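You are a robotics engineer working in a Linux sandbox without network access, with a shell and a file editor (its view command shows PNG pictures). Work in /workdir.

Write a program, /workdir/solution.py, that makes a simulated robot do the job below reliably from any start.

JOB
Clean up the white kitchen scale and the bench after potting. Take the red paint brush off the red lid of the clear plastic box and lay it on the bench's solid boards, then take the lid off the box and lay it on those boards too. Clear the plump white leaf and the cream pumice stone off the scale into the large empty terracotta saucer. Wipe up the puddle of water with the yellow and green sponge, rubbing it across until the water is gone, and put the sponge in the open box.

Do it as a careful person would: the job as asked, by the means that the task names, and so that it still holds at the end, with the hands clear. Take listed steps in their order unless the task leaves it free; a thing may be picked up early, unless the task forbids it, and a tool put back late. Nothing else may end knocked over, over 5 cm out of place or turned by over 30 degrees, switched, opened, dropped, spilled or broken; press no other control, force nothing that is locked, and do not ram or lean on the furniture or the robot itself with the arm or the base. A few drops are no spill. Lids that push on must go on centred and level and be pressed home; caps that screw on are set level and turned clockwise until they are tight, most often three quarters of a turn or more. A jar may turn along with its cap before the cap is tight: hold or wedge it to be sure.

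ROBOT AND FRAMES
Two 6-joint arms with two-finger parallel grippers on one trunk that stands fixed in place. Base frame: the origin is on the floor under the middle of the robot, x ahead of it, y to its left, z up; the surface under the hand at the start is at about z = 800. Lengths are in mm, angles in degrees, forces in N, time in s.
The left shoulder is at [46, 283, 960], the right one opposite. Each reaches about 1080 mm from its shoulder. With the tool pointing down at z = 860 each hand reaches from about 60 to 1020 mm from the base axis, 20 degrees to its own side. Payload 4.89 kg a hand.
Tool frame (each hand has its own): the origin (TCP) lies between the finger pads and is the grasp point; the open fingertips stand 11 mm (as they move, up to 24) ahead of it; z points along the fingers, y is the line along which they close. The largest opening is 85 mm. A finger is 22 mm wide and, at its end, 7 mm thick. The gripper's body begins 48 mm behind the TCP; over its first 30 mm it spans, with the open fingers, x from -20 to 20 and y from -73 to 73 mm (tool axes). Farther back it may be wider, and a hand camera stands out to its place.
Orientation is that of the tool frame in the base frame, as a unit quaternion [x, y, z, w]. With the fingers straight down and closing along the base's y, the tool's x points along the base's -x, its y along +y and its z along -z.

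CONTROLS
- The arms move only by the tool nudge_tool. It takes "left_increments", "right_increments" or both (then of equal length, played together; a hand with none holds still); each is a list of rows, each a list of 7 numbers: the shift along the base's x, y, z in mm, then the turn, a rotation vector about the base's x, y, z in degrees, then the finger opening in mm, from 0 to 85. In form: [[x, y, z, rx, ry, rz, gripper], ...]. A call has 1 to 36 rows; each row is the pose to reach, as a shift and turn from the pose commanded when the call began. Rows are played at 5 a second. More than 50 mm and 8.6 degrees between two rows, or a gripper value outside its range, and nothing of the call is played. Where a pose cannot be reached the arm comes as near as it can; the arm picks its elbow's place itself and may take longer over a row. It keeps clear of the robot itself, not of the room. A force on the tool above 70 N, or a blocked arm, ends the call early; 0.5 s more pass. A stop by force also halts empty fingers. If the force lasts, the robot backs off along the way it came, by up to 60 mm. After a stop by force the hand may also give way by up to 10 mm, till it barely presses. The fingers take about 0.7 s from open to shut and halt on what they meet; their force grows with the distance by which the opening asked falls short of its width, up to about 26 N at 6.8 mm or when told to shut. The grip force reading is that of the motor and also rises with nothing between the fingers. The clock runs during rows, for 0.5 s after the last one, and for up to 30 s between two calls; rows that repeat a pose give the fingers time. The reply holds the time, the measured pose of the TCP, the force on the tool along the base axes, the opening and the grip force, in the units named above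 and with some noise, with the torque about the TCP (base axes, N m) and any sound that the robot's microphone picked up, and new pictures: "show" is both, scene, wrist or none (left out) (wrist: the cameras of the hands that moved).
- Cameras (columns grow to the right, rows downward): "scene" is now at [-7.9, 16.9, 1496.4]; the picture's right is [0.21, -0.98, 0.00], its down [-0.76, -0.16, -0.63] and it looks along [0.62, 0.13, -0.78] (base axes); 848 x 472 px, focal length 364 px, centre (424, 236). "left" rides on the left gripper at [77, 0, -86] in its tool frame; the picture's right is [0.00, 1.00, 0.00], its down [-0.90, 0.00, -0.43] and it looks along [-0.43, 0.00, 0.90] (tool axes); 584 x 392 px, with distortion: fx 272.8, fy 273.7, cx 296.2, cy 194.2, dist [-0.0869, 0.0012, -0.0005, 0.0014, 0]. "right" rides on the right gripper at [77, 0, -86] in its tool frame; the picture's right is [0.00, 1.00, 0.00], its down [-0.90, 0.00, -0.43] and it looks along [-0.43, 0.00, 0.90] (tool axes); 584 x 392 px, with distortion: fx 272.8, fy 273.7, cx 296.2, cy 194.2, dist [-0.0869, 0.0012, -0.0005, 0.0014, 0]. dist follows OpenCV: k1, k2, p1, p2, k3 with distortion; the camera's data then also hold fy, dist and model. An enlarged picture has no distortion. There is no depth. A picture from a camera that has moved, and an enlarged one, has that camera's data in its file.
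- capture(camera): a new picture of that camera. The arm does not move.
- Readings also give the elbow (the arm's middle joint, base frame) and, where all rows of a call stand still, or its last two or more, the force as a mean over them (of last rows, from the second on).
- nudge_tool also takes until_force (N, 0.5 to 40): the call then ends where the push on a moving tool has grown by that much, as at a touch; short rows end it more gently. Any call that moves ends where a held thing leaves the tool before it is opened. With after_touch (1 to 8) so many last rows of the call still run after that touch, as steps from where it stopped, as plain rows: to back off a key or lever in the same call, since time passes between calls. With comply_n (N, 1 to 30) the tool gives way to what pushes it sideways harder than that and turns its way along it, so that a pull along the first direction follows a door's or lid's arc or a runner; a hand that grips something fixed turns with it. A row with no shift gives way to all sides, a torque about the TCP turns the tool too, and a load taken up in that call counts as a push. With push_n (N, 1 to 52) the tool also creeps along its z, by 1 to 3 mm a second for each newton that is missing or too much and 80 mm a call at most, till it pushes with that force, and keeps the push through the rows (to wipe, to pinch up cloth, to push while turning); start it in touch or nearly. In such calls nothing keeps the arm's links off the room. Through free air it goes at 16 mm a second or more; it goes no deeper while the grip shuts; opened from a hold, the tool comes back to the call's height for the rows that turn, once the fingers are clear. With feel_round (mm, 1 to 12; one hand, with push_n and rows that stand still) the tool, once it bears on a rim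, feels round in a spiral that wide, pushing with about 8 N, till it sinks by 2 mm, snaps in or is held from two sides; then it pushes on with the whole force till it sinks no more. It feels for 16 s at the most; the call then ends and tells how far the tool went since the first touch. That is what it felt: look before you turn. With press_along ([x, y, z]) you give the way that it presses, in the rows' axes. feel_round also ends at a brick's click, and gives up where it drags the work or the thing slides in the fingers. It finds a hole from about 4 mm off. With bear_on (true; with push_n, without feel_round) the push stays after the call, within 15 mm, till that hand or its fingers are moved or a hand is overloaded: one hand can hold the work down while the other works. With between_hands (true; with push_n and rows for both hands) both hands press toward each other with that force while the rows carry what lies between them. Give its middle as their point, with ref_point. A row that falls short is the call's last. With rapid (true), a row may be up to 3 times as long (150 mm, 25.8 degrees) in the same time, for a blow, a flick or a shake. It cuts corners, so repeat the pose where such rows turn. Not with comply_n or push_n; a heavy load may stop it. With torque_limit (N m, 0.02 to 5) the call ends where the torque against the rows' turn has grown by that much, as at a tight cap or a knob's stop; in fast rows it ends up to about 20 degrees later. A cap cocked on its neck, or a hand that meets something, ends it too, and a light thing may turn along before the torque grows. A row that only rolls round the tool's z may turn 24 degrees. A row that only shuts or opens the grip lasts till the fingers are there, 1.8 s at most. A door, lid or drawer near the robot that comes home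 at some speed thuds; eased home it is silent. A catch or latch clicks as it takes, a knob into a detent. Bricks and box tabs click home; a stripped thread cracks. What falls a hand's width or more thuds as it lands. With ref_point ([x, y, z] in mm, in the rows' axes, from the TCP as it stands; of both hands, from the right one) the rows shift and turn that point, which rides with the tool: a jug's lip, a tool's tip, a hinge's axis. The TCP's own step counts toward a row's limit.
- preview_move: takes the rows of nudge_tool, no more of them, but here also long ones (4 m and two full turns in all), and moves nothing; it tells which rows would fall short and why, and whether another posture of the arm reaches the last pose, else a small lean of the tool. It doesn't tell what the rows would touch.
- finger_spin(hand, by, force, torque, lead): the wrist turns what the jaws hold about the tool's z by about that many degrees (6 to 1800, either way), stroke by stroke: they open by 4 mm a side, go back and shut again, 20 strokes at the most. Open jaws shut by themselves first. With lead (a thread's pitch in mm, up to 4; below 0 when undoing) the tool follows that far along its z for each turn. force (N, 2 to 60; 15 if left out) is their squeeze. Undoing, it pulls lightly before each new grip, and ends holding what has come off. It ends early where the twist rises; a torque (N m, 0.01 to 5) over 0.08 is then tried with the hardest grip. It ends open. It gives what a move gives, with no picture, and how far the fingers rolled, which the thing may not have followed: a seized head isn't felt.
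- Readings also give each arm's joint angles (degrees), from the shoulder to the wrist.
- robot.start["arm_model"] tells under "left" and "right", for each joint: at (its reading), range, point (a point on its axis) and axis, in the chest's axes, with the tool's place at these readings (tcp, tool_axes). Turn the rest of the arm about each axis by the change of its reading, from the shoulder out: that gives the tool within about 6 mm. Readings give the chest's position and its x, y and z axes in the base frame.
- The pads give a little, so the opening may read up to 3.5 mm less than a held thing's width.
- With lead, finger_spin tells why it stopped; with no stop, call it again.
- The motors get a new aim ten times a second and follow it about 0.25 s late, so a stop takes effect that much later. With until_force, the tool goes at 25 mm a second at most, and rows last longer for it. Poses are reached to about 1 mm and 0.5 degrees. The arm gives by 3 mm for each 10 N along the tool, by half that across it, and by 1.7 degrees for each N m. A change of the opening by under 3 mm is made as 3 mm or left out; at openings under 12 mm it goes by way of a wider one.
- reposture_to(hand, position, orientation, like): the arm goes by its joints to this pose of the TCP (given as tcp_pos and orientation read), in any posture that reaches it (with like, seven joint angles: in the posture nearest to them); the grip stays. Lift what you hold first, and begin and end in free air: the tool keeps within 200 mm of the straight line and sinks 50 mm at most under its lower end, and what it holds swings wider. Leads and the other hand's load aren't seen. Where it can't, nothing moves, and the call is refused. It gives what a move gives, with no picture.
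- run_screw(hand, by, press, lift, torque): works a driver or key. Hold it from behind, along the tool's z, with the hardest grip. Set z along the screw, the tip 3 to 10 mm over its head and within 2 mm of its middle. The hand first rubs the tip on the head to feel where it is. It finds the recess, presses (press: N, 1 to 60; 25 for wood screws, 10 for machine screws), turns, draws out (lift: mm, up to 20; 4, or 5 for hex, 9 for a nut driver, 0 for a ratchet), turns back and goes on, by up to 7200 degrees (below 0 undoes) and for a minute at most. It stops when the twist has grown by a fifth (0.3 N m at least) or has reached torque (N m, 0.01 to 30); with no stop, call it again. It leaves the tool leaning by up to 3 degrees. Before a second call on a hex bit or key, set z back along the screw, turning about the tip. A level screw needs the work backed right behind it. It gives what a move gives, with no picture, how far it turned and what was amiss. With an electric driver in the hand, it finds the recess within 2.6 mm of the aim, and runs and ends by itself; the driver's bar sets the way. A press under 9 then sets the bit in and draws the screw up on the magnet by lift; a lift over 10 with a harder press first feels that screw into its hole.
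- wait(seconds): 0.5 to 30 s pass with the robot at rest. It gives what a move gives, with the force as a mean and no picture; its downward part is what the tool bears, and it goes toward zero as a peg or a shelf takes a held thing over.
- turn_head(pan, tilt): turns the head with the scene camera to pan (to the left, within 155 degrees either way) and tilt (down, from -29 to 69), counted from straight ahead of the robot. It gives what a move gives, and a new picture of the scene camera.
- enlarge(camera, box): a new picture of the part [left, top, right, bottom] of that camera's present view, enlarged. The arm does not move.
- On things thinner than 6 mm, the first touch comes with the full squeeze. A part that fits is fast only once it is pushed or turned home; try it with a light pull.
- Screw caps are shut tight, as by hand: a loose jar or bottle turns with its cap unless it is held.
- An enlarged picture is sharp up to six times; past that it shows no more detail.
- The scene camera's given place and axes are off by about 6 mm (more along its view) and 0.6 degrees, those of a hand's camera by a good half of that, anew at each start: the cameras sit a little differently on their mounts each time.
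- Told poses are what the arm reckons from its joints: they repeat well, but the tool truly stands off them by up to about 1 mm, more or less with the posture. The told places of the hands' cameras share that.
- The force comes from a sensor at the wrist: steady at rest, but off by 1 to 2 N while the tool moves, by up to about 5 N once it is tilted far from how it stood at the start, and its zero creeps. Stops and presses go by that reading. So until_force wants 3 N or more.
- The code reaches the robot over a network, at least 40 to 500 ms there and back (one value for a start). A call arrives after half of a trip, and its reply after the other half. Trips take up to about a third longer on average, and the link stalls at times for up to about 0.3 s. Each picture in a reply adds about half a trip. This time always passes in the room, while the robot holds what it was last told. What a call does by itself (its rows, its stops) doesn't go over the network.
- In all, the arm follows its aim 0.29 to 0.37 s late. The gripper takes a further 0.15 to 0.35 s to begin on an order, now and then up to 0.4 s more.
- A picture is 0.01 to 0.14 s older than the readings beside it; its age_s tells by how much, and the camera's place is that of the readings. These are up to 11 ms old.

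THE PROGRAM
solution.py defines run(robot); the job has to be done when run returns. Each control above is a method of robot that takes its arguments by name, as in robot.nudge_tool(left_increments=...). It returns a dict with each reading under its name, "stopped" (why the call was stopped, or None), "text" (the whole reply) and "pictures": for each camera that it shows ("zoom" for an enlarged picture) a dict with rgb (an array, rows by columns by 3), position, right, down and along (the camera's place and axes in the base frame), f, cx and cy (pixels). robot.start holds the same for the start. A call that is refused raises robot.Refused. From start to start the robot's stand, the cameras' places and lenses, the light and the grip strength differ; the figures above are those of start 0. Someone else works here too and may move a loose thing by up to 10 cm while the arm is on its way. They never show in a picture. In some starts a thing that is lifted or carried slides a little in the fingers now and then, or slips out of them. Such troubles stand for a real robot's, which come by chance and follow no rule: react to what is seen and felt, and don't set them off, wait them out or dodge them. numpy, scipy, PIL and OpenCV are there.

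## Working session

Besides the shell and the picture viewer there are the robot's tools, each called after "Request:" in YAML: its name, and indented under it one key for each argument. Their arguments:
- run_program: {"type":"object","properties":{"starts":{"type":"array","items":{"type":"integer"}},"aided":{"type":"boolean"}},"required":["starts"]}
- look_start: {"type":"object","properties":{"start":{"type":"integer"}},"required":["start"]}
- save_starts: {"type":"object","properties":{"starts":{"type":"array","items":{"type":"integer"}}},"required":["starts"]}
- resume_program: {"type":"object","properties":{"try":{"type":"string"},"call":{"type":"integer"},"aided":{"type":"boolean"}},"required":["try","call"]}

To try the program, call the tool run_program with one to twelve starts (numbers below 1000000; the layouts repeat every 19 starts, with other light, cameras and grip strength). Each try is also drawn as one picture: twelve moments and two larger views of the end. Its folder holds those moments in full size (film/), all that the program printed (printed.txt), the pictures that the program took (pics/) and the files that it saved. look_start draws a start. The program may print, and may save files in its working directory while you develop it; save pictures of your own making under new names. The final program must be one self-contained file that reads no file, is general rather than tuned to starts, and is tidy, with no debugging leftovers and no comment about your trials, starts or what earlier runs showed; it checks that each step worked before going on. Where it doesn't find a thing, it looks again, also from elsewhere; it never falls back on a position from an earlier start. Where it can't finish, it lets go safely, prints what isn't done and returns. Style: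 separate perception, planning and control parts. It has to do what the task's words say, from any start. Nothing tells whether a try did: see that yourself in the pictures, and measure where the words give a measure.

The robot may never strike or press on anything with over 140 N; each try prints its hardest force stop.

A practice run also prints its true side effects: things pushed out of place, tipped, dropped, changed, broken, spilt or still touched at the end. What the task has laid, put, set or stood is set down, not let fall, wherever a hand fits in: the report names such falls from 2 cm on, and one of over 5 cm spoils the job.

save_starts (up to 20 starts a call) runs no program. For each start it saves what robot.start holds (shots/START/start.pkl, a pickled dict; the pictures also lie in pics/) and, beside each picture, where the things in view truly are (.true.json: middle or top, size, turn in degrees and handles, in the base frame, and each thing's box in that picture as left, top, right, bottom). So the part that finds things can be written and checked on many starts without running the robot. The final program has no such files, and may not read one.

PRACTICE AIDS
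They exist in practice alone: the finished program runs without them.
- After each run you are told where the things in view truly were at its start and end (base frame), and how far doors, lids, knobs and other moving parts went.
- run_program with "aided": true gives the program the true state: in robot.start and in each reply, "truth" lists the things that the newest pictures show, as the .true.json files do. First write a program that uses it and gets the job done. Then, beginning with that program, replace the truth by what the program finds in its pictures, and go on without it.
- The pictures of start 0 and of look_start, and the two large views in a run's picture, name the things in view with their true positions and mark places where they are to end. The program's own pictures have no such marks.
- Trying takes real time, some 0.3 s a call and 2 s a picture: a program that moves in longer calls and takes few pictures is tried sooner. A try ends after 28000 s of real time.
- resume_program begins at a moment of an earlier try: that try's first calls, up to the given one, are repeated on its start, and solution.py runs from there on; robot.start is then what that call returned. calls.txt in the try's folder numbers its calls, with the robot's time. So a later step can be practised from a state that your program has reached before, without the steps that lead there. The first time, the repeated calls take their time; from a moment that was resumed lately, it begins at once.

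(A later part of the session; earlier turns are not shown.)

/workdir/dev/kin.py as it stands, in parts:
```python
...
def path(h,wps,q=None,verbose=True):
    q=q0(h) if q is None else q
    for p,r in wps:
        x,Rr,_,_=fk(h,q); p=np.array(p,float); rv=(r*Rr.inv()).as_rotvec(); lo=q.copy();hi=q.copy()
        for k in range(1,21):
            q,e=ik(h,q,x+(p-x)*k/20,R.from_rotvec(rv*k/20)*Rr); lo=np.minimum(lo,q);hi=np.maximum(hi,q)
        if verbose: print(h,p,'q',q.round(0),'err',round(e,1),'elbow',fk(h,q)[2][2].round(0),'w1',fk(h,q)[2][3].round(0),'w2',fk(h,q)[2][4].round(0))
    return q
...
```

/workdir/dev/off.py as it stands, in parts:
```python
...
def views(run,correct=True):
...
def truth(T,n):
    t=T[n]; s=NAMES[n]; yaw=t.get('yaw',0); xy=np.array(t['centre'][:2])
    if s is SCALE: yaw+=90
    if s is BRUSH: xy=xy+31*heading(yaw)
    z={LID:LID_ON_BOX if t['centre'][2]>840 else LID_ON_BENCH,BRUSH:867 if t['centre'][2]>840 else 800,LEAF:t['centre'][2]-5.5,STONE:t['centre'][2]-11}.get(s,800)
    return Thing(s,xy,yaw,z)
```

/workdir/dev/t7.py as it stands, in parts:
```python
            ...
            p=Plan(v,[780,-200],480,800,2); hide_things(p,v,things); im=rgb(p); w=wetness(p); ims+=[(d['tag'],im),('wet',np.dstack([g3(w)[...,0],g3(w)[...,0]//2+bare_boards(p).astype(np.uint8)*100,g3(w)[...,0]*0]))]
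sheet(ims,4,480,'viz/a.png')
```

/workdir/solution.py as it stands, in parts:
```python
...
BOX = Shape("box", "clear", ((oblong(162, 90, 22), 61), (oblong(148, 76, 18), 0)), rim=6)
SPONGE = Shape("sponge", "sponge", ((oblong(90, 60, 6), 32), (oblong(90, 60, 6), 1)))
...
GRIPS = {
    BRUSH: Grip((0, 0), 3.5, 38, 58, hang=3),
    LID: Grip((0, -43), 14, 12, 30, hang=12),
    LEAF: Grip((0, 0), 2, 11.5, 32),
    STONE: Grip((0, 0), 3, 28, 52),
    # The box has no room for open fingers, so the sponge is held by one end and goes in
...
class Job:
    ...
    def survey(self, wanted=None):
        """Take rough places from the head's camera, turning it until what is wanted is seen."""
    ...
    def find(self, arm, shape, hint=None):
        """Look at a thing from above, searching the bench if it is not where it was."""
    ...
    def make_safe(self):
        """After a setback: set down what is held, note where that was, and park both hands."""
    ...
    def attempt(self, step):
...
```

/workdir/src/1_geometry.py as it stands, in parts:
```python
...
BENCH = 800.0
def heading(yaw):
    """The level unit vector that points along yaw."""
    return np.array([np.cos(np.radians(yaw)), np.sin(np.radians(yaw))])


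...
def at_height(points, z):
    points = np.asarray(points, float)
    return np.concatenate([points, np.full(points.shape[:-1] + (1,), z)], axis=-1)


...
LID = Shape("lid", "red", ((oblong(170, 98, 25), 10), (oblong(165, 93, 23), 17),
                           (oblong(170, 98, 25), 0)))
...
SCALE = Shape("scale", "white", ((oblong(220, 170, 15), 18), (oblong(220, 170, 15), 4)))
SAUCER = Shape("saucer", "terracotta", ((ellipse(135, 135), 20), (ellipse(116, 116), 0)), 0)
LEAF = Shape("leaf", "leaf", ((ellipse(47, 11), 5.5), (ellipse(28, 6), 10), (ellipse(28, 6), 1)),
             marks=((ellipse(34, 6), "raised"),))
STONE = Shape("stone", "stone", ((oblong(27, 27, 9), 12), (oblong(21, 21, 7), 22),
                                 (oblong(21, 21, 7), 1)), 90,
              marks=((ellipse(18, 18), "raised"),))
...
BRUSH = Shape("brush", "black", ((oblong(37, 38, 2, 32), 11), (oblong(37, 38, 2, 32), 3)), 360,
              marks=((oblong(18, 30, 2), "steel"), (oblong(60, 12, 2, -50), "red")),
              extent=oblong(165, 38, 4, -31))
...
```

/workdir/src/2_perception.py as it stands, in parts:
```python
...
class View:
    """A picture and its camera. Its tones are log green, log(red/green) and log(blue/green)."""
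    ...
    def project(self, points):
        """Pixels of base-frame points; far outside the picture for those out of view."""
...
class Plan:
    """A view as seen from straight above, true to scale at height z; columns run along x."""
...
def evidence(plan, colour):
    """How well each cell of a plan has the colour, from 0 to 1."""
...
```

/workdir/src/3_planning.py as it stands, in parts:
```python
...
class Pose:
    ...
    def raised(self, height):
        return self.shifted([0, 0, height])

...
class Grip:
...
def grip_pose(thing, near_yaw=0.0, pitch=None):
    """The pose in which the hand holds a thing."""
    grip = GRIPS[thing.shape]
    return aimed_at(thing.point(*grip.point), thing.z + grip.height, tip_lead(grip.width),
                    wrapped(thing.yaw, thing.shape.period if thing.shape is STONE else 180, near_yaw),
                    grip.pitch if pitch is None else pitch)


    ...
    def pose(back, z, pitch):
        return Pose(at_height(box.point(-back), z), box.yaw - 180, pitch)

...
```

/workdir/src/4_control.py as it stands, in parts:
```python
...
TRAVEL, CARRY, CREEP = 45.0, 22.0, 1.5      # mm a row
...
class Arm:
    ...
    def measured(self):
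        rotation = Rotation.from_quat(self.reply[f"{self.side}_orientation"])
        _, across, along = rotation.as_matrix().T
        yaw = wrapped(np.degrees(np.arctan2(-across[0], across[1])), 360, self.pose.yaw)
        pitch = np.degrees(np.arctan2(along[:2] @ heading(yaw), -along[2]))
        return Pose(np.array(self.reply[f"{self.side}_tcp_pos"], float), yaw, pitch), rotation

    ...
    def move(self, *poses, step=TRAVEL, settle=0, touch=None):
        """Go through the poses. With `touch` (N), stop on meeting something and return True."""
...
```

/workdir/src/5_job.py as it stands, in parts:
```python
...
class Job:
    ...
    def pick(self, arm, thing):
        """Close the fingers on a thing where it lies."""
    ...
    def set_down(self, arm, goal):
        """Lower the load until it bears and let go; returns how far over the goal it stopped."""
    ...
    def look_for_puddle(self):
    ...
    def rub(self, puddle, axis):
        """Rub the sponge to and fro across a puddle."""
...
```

```bash
cd /workdir && grep -n -B6 "PUDDLE (array" runs/019_start6/log.txt | tail -n 8 | cut -c1-120; cat > dev/x_sponge.py <<'EOF'

def _run(robot):
    job=Job(robot); job.survey(); job.find(job.right,BOX,np.array(_T['cuttings box']['centre'][:2]))
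    job.attempt(job.wipe_puddle); job.attempt(job.stow_sponge); job.make_safe()
GRIPS[SPONGE]=replace(GRIPS[SPONGE],squeeze=24,width=26)
EOF
cat > dev/mk.sh <<'EOF'
#!/bin/sh
cat /workdir/src/[1-5]_*.py > /workdir/solution.py
[ "$1" = dev ] && cat /workdir/dev/wrap.py >> /workdir/solution.py
[ -n "$2" ] && cat /workdir/dev/$2.py >> /workdir/solution.py
python3 -m py_compile /workdir/solution.py; rm -rf /workdir/__pycache__
EOF
dev/mk.sh dev x_sponge
```

```text
--
162-   LOC stone [868. 122.] yaw 14 z 800 s 0.85 err [-0.3  0.6] 22
163-   LOC stone [866. 122.] yaw 15 z 804 s 0.85 err [-2.1  0.6] 23
164-141 t271 l 1 [865. 120. 950.] gap 85.1 gf 0.2 F [0.0, -0.6, 1.4] 
165-143 t274 l 12 [ 480.  330. 1100.] gap 85.1 gf 0.0 F [0.3, -0.6, 0.9] 
166-145 t278 r 14 [ 850. -113. 1000.] gap 84.7 gf 0.0 F [-0.8, 0.6, -0.2] 
167-146 capture taken
168:   PUDDLE (array([ 851., -100.]), np.int64(3196))
```

Request:
resume_program:
  try: "019_start6"
  call: 143
  aided: true

```text
start 6: the program crashed; ended at 656 s after 252 calls; force stops 0; side effects: none; picture: runs/020_start6/film.png
truly, at the start (base frame, mm): paint brush middle [667.0, -315.0, 872.0], turned 11.0 degrees; potting bench top [760.0, -300.0, 800.0], turned -90.0 degrees; cuttings box middle [650.0, -300.0, 830.0], turned 1.0 degrees; cocoon plant leaf middle [691.0, 155.0, 823.0], turned -90.0 degrees; pot saucer middle [890.0, 120.0, 810.0], turned -90.0 degrees; pumice stone middle [692.0, 83.0, 829.0], turned -88.0 degrees; sponge middle [670.0, -100.0, 816.0]; kitchen scale tare button middle [584.0, 65.0, 819.0], slid to -0.0 (shut 0.0, open 2.0); lid middle [650.0, -300.0, 859.0], turned 1.0 degrees; kitchen scale middle [670.0, 120.0, 809.0], turned -90.0 degrees; lid middle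 [900.0, 255.0, 894.0], turned -90.0 degrees; shrivelled leaf middle [843.0, -532.0, 803.0], turned -55.0 degrees
truly, at the end (base frame, mm): paint brush middle [660.0, -601.0, 806.0], turned 11.0 degrees; potting bench top [760.0, -300.0, 800.0], turned -90.0 degrees; cuttings box middle [651.0, -301.0, 830.0], turned 1.0 degrees; cocoon plant leaf middle [907.0, 121.0, 810.0], turned 0.0 degrees; pot saucer middle [890.0, 120.0, 810.0], turned -90.0 degrees; pumice stone middle [868.0, 121.0, 816.0], turned -98.0 degrees; sponge middle [881.0, 0.0, 832.0]; lid middle [658.0, -443.0, 813.0], turned 0.0 degrees; kitchen scale tare button middle [584.0, 65.0, 819.0], slid to -0.0 (shut 0.0, open 2.0); kitchen scale middle [670.0, 120.0, 809.0], turned -90.0 degrees
truly, parts that move: kitchen scale tare button slides from 0 (shut) to 2 (open) mm: -0 at the start, -0 to -0 on the way, -0 at the end; label drawer slides from 0 (shut) to 320 (open) mm: 0 at the start, 0 to 0 on the way, 0 at the end; tool drawer slides from 0 (shut) to 320 (open) mm: 0 at the start, 0 to 0 on the way, 0 at the end; sprung prong of the tweezer spoon turns from 0 (shut) to 15 (open) degrees: -0 at the start, -0 to -0 on the way, -0 at the end; cloth drawer slides from 0 (shut) to 320 (open) mm: 0 at the start, 0 to 0 on the way, 0 at the end
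Setback: right hand: stopped in row 11 (right hand): the held thing left the tool; the commanded pose is now the measured one.
Setback: right hand: stopped in row 11 (right hand): the held thing left the tool; the commanded pose is now the measured one.
Setback: right hand: stopped in row 10 (right hand): the held thing left the tool; the commanded pose is now the measured one.
Setback: the sponge is not in the hand.
Setback: the sponge was not found.
Setback: the sponge was not found.
Traceback (most recent call last):
  File "solution.py", line 1209, in run
    try: _run(_R(robot))
         ~~~~^^^^^^^^^^^
  File "solution.py", line 1214, in _run
    job.attempt(job.wipe_puddle); job.attempt(job.stow_sponge); job.make_safe()
    ~~~~~~~~~~~^^^^^^^^^^^^^^^^^
  File "solution.py", line 1146, in attempt
    raise Unfinished
<run_path>.Unfinished
```

```bash
cd /workdir && grep -v -E "capture|LOC" runs/020_start6/log.txt | sed -n 6,48p | cut -c1-150; ls runs/020_start6/pics | grep right.png | tail -n 60 | head -12
```

```text
9 t291 r 7 [ 667. -115.  990.] gap 84.7 gf 0.1 F [-0.1, 1.0, 0.1] 
11 t295 r 9 [ 630. -102.  891.] gap 84.7 gf 0.1 F [-0.6, 1.8, -0.2] 
13 t298 r 2 [ 629. -101.  886.] gap 84.7 gf 0.2 F [-0.7, 1.9, 0.2] 
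14 t300 r 9 [ 628. -100.  841.] gap 84.7 gf 0.0 F [-0.1, 2.1, 0.2] 
15 t303 r 3 [ 627. -100.  844.] gap 25.2 gf 4.9 F [-3.4, 2.2, 6.2] 
16 t304 r 3 [ 629. -100.  862.] gap 24.8 gf 2.4 F [-0.8, 1.9, -0.3] 
      true sponge [671.0, -101.0, 815.0] -> [673.0, -101.0, 822.0] None None
17 t308 r 12 [ 803. -163.  863.] gap 24.8 gf 2.5 F [-1.2, 2.1, 0.1] 
      true sponge [673.0, -101.0, 822.0] -> [847.0, -163.0, 822.0] None None
18 t310 r 14 [ 803. -162.  850.] gap 24.8 gf 3.3 F [-1.6, 2.3, 1.6] stopped in row 10 (right hand): TOUCH
      true sponge [847.0, -163.0, 822.0] -> [849.0, -163.0, 817.0] None None
19 t312 r 1 [ 802. -163.  849.] gap 24.8 gf 3.0 F [-1.1, 3.0, 2.6] 
20 t315 r 11 [803. -38. 847.] gap 24.8 gf 2.6 F [-1.1, 0.5, 2.1] 
      true sponge [848.0, -164.0, 816.0] -> [852.0, -51.0, 819.0] None None
21 t317 r 11 [ 803. -158.  848.] gap 24.4 gf 0.1 F [-1.1, 2.1, 0.7] stopped in row 11 (right hand): the held thing left the tool; the commanded pose i
      true sponge [852.0, -51.0, 819.0] -> [845.0, -107.0, 820.0] None None
22 t319 r 4 [ 802. -158.  888.] gap 24.1 gf 0.0 F [-0.7, 1.8, -0.6] 
      true sponge [845.0, -107.0, 820.0] -> [843.0, -105.0, 816.0] None None
24 t320 r 2 [ 803. -158.  950.] gap 24.1 gf 0.2 F [-1.3, 2.0, -0.2] 
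26 t324 r 12 [ 500. -450. 1100.] gap 85.1 gf 0.0 F [-0.5, 0.6, -0.2] 
28 t327 r 11 [ 670. -100.  990.] gap 85.1 gf 0.0 F [-0.9, 0.6, -0.1] 
31 t331 r 6 [ 822. -109.  989.] gap 85.1 gf 0.1 F [-0.9, 1.1, -0.1] 
33 t335 r 11 [ 820. -138.  891.] gap 85.1 gf 0.2 F [-0.8, 2.6, -0.4] 
35 t337 r 2 [ 817. -138.  885.] gap 85.1 gf 0.1 F [-0.8, 2.3, -0.2] 
36 t340 r 9 [ 818. -138.  841.] gap 85.1 gf 0.0 F [-0.6, 2.8, -0.3] 
37 t342 r 3 [ 817. -139.  844.] gap 25.5 gf 5.6 F [-2.8, 0.8, 5.6] 
38 t344 r 3 [ 817. -138.  863.] gap 24.8 gf 3.0 F [-0.9, 2.9, -0.6] 
      true sponge [844.0, -104.0, 816.0] -> [845.0, -103.0, 822.0] None None
39 t347 r 11 [ 803. -163.  863.] gap 24.8 gf 1.9 F [-0.6, 2.1, 0.0] 
      true sponge [845.0, -103.0, 822.0] -> [847.0, -162.0, 822.0] None None
40 t350 r 14 [ 802. -163.  850.] gap 24.8 gf 3.2 F [-1.7, 2.3, 2.2] stopped in row 10 (right hand): TOUCH
      true sponge [847.0, -162.0, 822.0] -> [848.0, -162.0, 817.0] None None
41 t351 r 1 [ 803. -164.  848.] gap 24.8 gf 2.9 F [-2.1, 2.4, 3.2] 
42 t354 r 11 [803. -37. 848.] gap 24.8 gf 1.9 F [-0.6, 0.0, 2.8] 
      true sponge [849.0, -163.0, 816.0] -> [853.0, -50.0, 819.0] None None
43 t357 r 11 [ 803. -163.  847.] gap 24.1 gf 0.0 F [-0.9, 2.7, 1.4] stopped in row 11 (right hand): the held thing left the tool; the commanded pose i
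      true sponge [853.0, -50.0, 819.0] -> [854.0, -129.0, 819.0] None None
44 t358 r 4 [ 803. -163.  887.] gap 24.1 gf 0.0 F [-0.6, 1.9, -0.2] 
46 t360 r 2 [ 802. -163.  950.] gap 24.1 gf 0.1 F [-0.8, 2.2, 0.0] 
48 t364 r 12 [ 500. -450. 1100.] gap 85.1 gf 0.0 F [-0.8, 0.6, 0.1] 
50 t367 r 14 [ 842. -106.  990.] gap 85.1 gf 0.1 F [-0.6, 0.7, 0.3] 
53 t371 r 10 [ 819. -150.  891.] gap 85.1 gf 0.1 F [-1.1, 2.3, 0.2] 
55 t374 r 2 [ 817. -147.  886.] gap 85.1 gf 0.0 F [-0.7, 2.7, 0.5] 
179_right.png
182_right.png
186_right.png
188_right.png
207_right.png
210_right.png
212_right.png
231_right.png
234_right.png
254_right.png
257_right.png
282_right.png
```

```bash
cd /workdir && cat > dev/x_sponge.py <<'EOF'

def _run(robot):
    job=Job(robot); job.survey(); arm=job.right; job.puddle=job.look_for_puddle()
    home=job.find(arm,SPONGE)
    def off(tag):
        robot.capture(camera='right'); c=np.array(_T['sponge']['centre']); p=arm.measured()[0].position
        return '%s %s gf %.1f'%(tag,(c-p).round(),arm.reply['right_gripper_force'])
    for along,height,pitch,sq in ((-29,12,30,38),(-22,12,40,38),(-22,13,30,32),(-15,12,40,38),(-22,12,40,44),(0,9,0,38)):
        GRIPS[SPONGE]=Grip((along,0),height,sq+1,85,squeeze=sq,pitch=pitch,hang=8)
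        globals()['WIPING_PITCH']=pitch
        try:
            job.pick(arm,job.find(arm,SPONGE)); o=[off('grip')]
            arm.move(arm.pose.raised(25),step=8,settle=2); o.append(off('lift'))
            job.rub(job.puddle,1)
            arm.move(arm.pose.raised(25),step=8,settle=2); o.append(off('wiped'))
            arm.load=replace(arm.load,z=BENCH+70,xy=home.xy)
            arm.move(grip_pose(arm.load),grip_pose(arm.load,pitch=pitch-42),step=CARRY,settle=8); o.append(off('tilt'))
            arm.move(grip_pose(arm.load),step=CARRY,settle=3); o.append(off('back'))
            job.set_down(arm,home)
            print((along,height,pitch,sq),*o,sep=' | ')
        except Setback as e:
            print((along,height,pitch,sq),e); job.make_safe()
EOF
dev/mk.sh dev x_sponge
```

```text
(no output)
```

Request:
resume_program:
  try: "019_start6"
  call: 143
  aided: true

```text
start 6: the program ran to its end; ended at 752 s after 229 calls; force stops 0; side effects: none; picture: runs/021_start6/film.png
truly, at the start (base frame, mm): paint brush middle [667.0, -315.0, 872.0], turned 11.0 degrees; potting bench top [760.0, -300.0, 800.0], turned -90.0 degrees; cuttings box middle [650.0, -300.0, 830.0], turned 1.0 degrees; cocoon plant leaf middle [691.0, 155.0, 823.0], turned -90.0 degrees; pot saucer middle [890.0, 120.0, 810.0], turned -90.0 degrees; pumice stone middle [692.0, 83.0, 829.0], turned -88.0 degrees; sponge middle [670.0, -100.0, 816.0]; kitchen scale tare button middle [584.0, 65.0, 819.0], slid to -0.0 (shut 0.0, open 2.0); lid middle [650.0, -300.0, 859.0], turned 1.0 degrees; kitchen scale middle [670.0, 120.0, 809.0], turned -90.0 degrees; lid middle [900.0, 255.0, 894.0], turned -90.0 degrees; shrivelled leaf middle [843.0, -532.0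, 803.0], turned -55.0 degrees
truly, at the end (base frame, mm): potting bench top [760.0, -300.0, 800.0], turned -90.0 degrees; cuttings box middle [651.0, -301.0, 830.0], turned 1.0 degrees; cocoon plant leaf middle [907.0, 121.0, 810.0], turned 0.0 degrees; pot saucer middle [890.0, 120.0, 810.0], turned -90.0 degrees; pumice stone middle [868.0, 121.0, 816.0], turned -98.0 degrees; sponge middle [670.0, -102.0, 816.0]; kitchen scale tare button middle [584.0, 65.0, 819.0], slid to -0.0 (shut 0.0, open 2.0); kitchen scale middle [670.0, 120.0, 809.0], turned -90.0 degrees; tool drawer middle [716.0, -300.0, 705.0], slid to 0.0 (shut 0.0, open 320.0); lid middle [658.0, -443.0, 813.0], turned 0.0 degrees; label drawer middle [717.0, 238.0, 705.0], slid to 0.0 (shut 0.0, open 320.0); lid middle [900.0, 255.0, 894.0], turned -90.0 degrees; fertiliser jar middle [900.0, 255.0, 849.0], turned -90.0 degrees
truly, parts that move: kitchen scale tare button slides from 0 (shut) to 2 (open) mm: -0 at the start, -0 to -0 on the way, -0 at the end; tool drawer slides from 0 (shut) to 320 (open) mm: 0 at the start, 0 to 0 on the way, 0 at the end; label drawer slides from 0 (shut) to 320 (open) mm: 0 at the start, 0 to 0 on the way, 0 at the end
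(-29, 12, 30, 38) | grip [ 43.   0. -18.] gf 5.8 | lift [ 45.  -1. -24.] gf 3.6 | wiped [ 45.  -1. -25.] gf 4.2 | tilt [ 16.  -1. -48.] gf 3.7 | back [ 45.  -1. -26.] gf 4.3
(-22, 12, 40, 38) | grip [ 42.  -0. -15.] gf 6.4 | lift [ 42.  -0. -21.] gf 5.3 | wiped [ 43.   0. -22.] gf 4.8 | tilt [ 18.  -1. -45.] gf 4.3 | back [ 43.   0. -22.] gf 4.8
(-22, 13, 30, 32) | grip [ 37.  -0. -20.] gf 8.1 | lift [ 38.  -0. -27.] gf 5.0 | wiped [ 39.  -0. -28.] gf 5.4 | tilt [ 11.  -1. -46.] gf 5.0 | back [ 39.   0. -28.] gf 5.2
(-15, 12, 40, 38) | grip [ 35.  -0. -15.] gf 7.1 | lift [ 36.  -0. -20.] gf 5.6 | wiped [ 36.   0. -20.] gf 5.8 | tilt [ 13.   0. -40.] gf 5.7 | back [ 37.   0. -20.] gf 5.3
(-22, 12, 40, 44) | grip [ 41.   0. -14.] gf 5.7 | lift [ 41.   0. -19.] gf 4.5 | wiped [ 42.  -1. -20.] gf 3.8 | tilt [ 17.  -0. -43.] gf 4.1 | back [ 42.  -0. -20.] gf 4.0
(0, 9, 0, 38) | grip [ -2.   0. -18.] gf 8.4 | lift [ -2.   0. -24.] gf 6.4 | wiped [ -2.   0. -24.] gf 7.1 | tilt [-17.  -0. -16.] gf 5.7 | back [ -1.  -0. -24.] gf 6.2
```

```bash
cd /workdir && cat > dev/scores.py <<'EOF'
import sys,re,glob,collections,numpy as np
S=collections.defaultdict(list)
for f in sys.argv[1:]:
    head=False
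    for l in open(f):
        if 'turn_head' in l: head=True
        elif 'capture' in l: head=False
        m=re.search(r'LOC (\w+) .* z (\d+) s (\S+) err \[(.*)\]',l)
        if m:
            e=np.hypot(*map(float,m.group(4).split())); S[m.group(1)+('_head' if head else '')].append((float(m.group(3)),e))
for k,v in sorted(S.items()):
    v=np.array(v); ok=v[:,1]<(40 if 'head' in k else 6)
    print(k,len(v),'good scores',np.percentile(v[ok,0],[0,2,10,50]).round(2),'err50/95',np.percentile(v[ok,1],[50,95]).round(1),'bad',(~ok).sum(),np.sort(v[~ok,0])[-4:])
EOF
python3 dev/scores.py runs/019_start{3,6,7,9,10,11,12,13,15,16}/log.txt runs/018_start{1,2,3,4,7,8}/log.txt
```

```text
box 42 good scores [0.58 0.6  0.67 0.71] err50/95 [0.8 1.6] bad 0 []
brush 64 good scores [0.63 0.7  0.74 0.88] err50/95 [1.5 3.5] bad 0 []
leaf 81 good scores [0.41 0.49 0.57 0.76] err50/95 [1.4 3.4] bad 27 [0.78 0.78 0.78 0.8 ]
lid 80 good scores [0.46 0.61 0.66 0.91] err50/95 [0.9 3.3] bad 3 [0.56 0.69 0.7 ]
lid_head 16 good scores [0.61 0.62 0.64 0.68] err50/95 [14.1 20.2] bad 0 []
saucer 96 good scores [0.72 0.75 0.75 0.86] err50/95 [1.1 2.9] bad 0 []
saucer_head 16 good scores [0.65 0.65 0.66 0.74] err50/95 [13.7 21.8] bad 0 []
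scale 49 good scores [0.92 0.93 0.93 0.94] err50/95 [1.6 3.3] bad 3 [0.43 0.54 0.71]
scale_head 16 good scores [0.72 0.72 0.72 0.76] err50/95 [13.1 22.9] bad 0 []
sponge 39 good scores [0.7  0.7  0.72 0.89] err50/95 [1.2 2.2] bad 0 []
sponge_head 16 good scores [0.78 0.79 0.82 0.82] err50/95 [10.6 17.4] bad 0 []
stone 75 good scores [0.45 0.48 0.64 0.84] err50/95 [2.5 4.1] bad 1 [0.83]
```

```bash
cd /workdir && grep -H -E "LOC (leaf|stone|lid) .* s 0\.[45]" runs/019_start{3,6,7,9,10,11,12,13,15,16}/log.txt runs/018_start{1,2,3,4,7,8}/log.txt | cut -c6-100; grep -h -B2 -E "LOC lid .* s 0\.(56|69|70|46)" runs/019_start{3,6,7,9,10,11,12,13,15,16}/log.txt | grep -v capture| cut -c1-100 | head -20
```

```text
019_start7/log.txt:   LOC leaf [741. 195.] yaw -84 z 800 s 0.53 err [-0.4 -9.9] 6
019_start7/log.txt:   LOC leaf [740. 207.] yaw -82 z 818 s 0.41 err [-0.8  1.8] 8
019_start7/log.txt:   LOC stone [741. 132.] yaw 10 z 818 s 0.48 err [-1.  -0.8] 8
019_start7/log.txt:   LOC stone [741. 133.] yaw 20 z 818 s 0.49 err [-1.4 -0.3] 18
019_start9/log.txt:   LOC leaf [691. 208.] yaw -85 z 818 s 0.59 err [-0.5  2.6] 5
019_start10/log.txt:   LOC leaf [691. 154.] yaw -86 z 818 s 0.58 err [-0.  -0.7] 4
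019_start10/log.txt:   LOC stone [688.  80.] yaw 5 z 818 s 0.55 err [-4.3 -2.7] 3
019_start12/log.txt:   LOC leaf [691. 255.] yaw -85 z 818 s 0.55 err [-0.2  0.1] 5
019_start13/log.txt:   LOC lid [ 656. -247.] yaw 0 z 851 s 0.56 err [6.2 2.6] -1
019_start15/log.txt:   LOC leaf [738. 206.] yaw -85 z 818 s 0.57 err [-3.   1.4] 5
019_start15/log.txt:   LOC stone [739. 132.] yaw 5 z 818 s 0.50 err [-3.4 -0.9] 3
018_start2/log.txt:   LOC leaf [692. 156.] yaw -89 z 818 s 0.56 err [1.2 1.3] 1
018_start7/log.txt:   LOC leaf [751. 207.] yaw -89 z 800 s 0.54 err [10.2  2.4] 1
018_start7/log.txt:   LOC leaf [744. 207.] yaw -88 z 818 s 0.49 err [2.7 1.6] 2
018_start7/log.txt:   LOC leaf [742. 195.] yaw -88 z 800 s 0.58 err [  0.8 -10.3] 2
018_start7/log.txt:   LOC leaf [742. 207.] yaw -87 z 818 s 0.52 err [0.7 1.5] 3
018_start7/log.txt:   LOC stone [741. 133.] yaw 13 z 818 s 0.45 err [-1.  -0.4] 11
018_start7/log.txt:   LOC stone [740. 133.] yaw 16 z 818 s 0.50 err [-1.7 -0.2] 14
018_start8/log.txt:   LOC lid [ 648. -197.] yaw 1 z 851 s 0.46 err [-2.1  3.4] -0
2 t4 r 5 [ 500. -450. 1100.] gap 85.2 gf 0.0 F [-0.2, 0.4, 0.6] 
3 turn_head 
   LOC lid [ 659. -248.] yaw 0 z 851 s 0.70 err [8.5 2.2] -1
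--
2 t4 r 5 [ 500. -450. 1100.] gap 85.1 gf 0.0 F [-0.4, 0.3, 0.4] 
3 turn_head 
   LOC lid [ 720. -246.] yaw 0 z 851 s 0.70 err [20.2  4.2] -1
--
41 t92 l 4 [ 535. -250.  848.] gap 85.2 gf 0.2 F [2.9, -0.9, 1.6] 
   LOC lid [ 656. -247.] yaw 0 z 851 s 0.56 err [6.2 2.6] -1
--
2 t4 r 5 [ 499. -450. 1100.] gap 85.3 gf 0.1 F [0.3, -0.7, -0.2] 
3 turn_head 
   LOC lid [ 710. -239.] yaw 0 z 851 s 0.69 err [10.2 10.6] -1
--
41 t95 l 4 [ 585. -251.  848.] gap 85.3 gf 0.1 F [-2.1, 0.8, 0.2] 
   LOC lid [ 693. -248.] yaw 1 z 851 s 0.69 err [-6.9  1.6] -0
--
41 t92 l 4 [ 535. -301.  848.] gap 85.1 gf 0.0 F [0.0, 2.9, 0.4] 
   LOC lid [ 643. -299.] yaw 1 z 851 s 0.70 err [-7.   1.3] -0
```

```bash
cd /workdir && cat > dev/ov.py <<'EOF'
"""offline views from run folders"""
import pickle,zlib,glob,sys
src=''.join(open(f).read() for f in sorted(glob.glob('/workdir/src/[1-5]_*.py')))
exec(src,globals())
SH={s.name:s for s in (LID,BOX,SPONGE,SCALE,SAUCER,LEAF,STONE,BRUSH)}
NM={'lid':'lid','box':'cuttings box','sponge':'sponge','scale':'kitchen scale','saucer':'pot saucer','leaf':'cocoon plant leaf','stone':'pumice stone','brush':'paint brush'}
def load(d):
    out=[]
    for r in pickle.loads(zlib.decompress(open(d+'/views.pkl.z','rb').read())):
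        v=View(r['lens']); v.eye=r['eye']; v.open=r['open'].astype(np.float32); v.tones-=r['off']; v.truth=r['truth']; v.calls=r['calls']; out.append(v)
    return out
def true_xy(v,name):
    t=v.truth[NM[name]]; return np.array(t['centre'][:2])+(31*heading(t['yaw']) if name=='brush' else 0)
EOF
cat > dev/t9.py <<'EOF'
import sys; sys.path.insert(0,'dev')
from ov import *
rows=[]
for d in sys.argv[1:]:
    for v in load(d):
        for name,hs,near,rad,res in v.calls:
            if name in('leaf','stone') and res and res[2]==818 and res[3]<0.6 and len(rows)<6:
                p=Plan(v,res[0],60,824,0.5); px=v.project(at_height(p.xy,824)).astype(np.float32)
                rgb=cv2.remap(np.asarray(v.lens['rgb'])[...,::-1].copy(),px,None,cv2.INTER_LINEAR)
                p=Plan(v,res[0],60,824,1); up=lambda a:cv2.cvtColor(cv2.resize(np.clip(a*255,0,255).astype(np.uint8),rgb.shape[:2],interpolation=0),cv2.COLOR_GRAY2BGR)
                cool=p.tones[...,2]-p.tones[...,1]
                ims=[rgb,up(evidence(p,name)),up(evidence(p,'raised')),up(cool*3*p.seen),up((p.tones[...,0]+.6)*p.seen)]
                cv2.putText(rgb,'%s %s %.2f'%(d[-10:],name,res[3]),(2,12),0,.4,(0,0,255)); rows.append(np.hstack(ims))
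cv2.imwrite('viz/a.png',np.vstack(rows))
EOF
python3 dev/t9.py runs/019_start7 runs/019_start10 runs/019_start15
```

```text
(no output)
```

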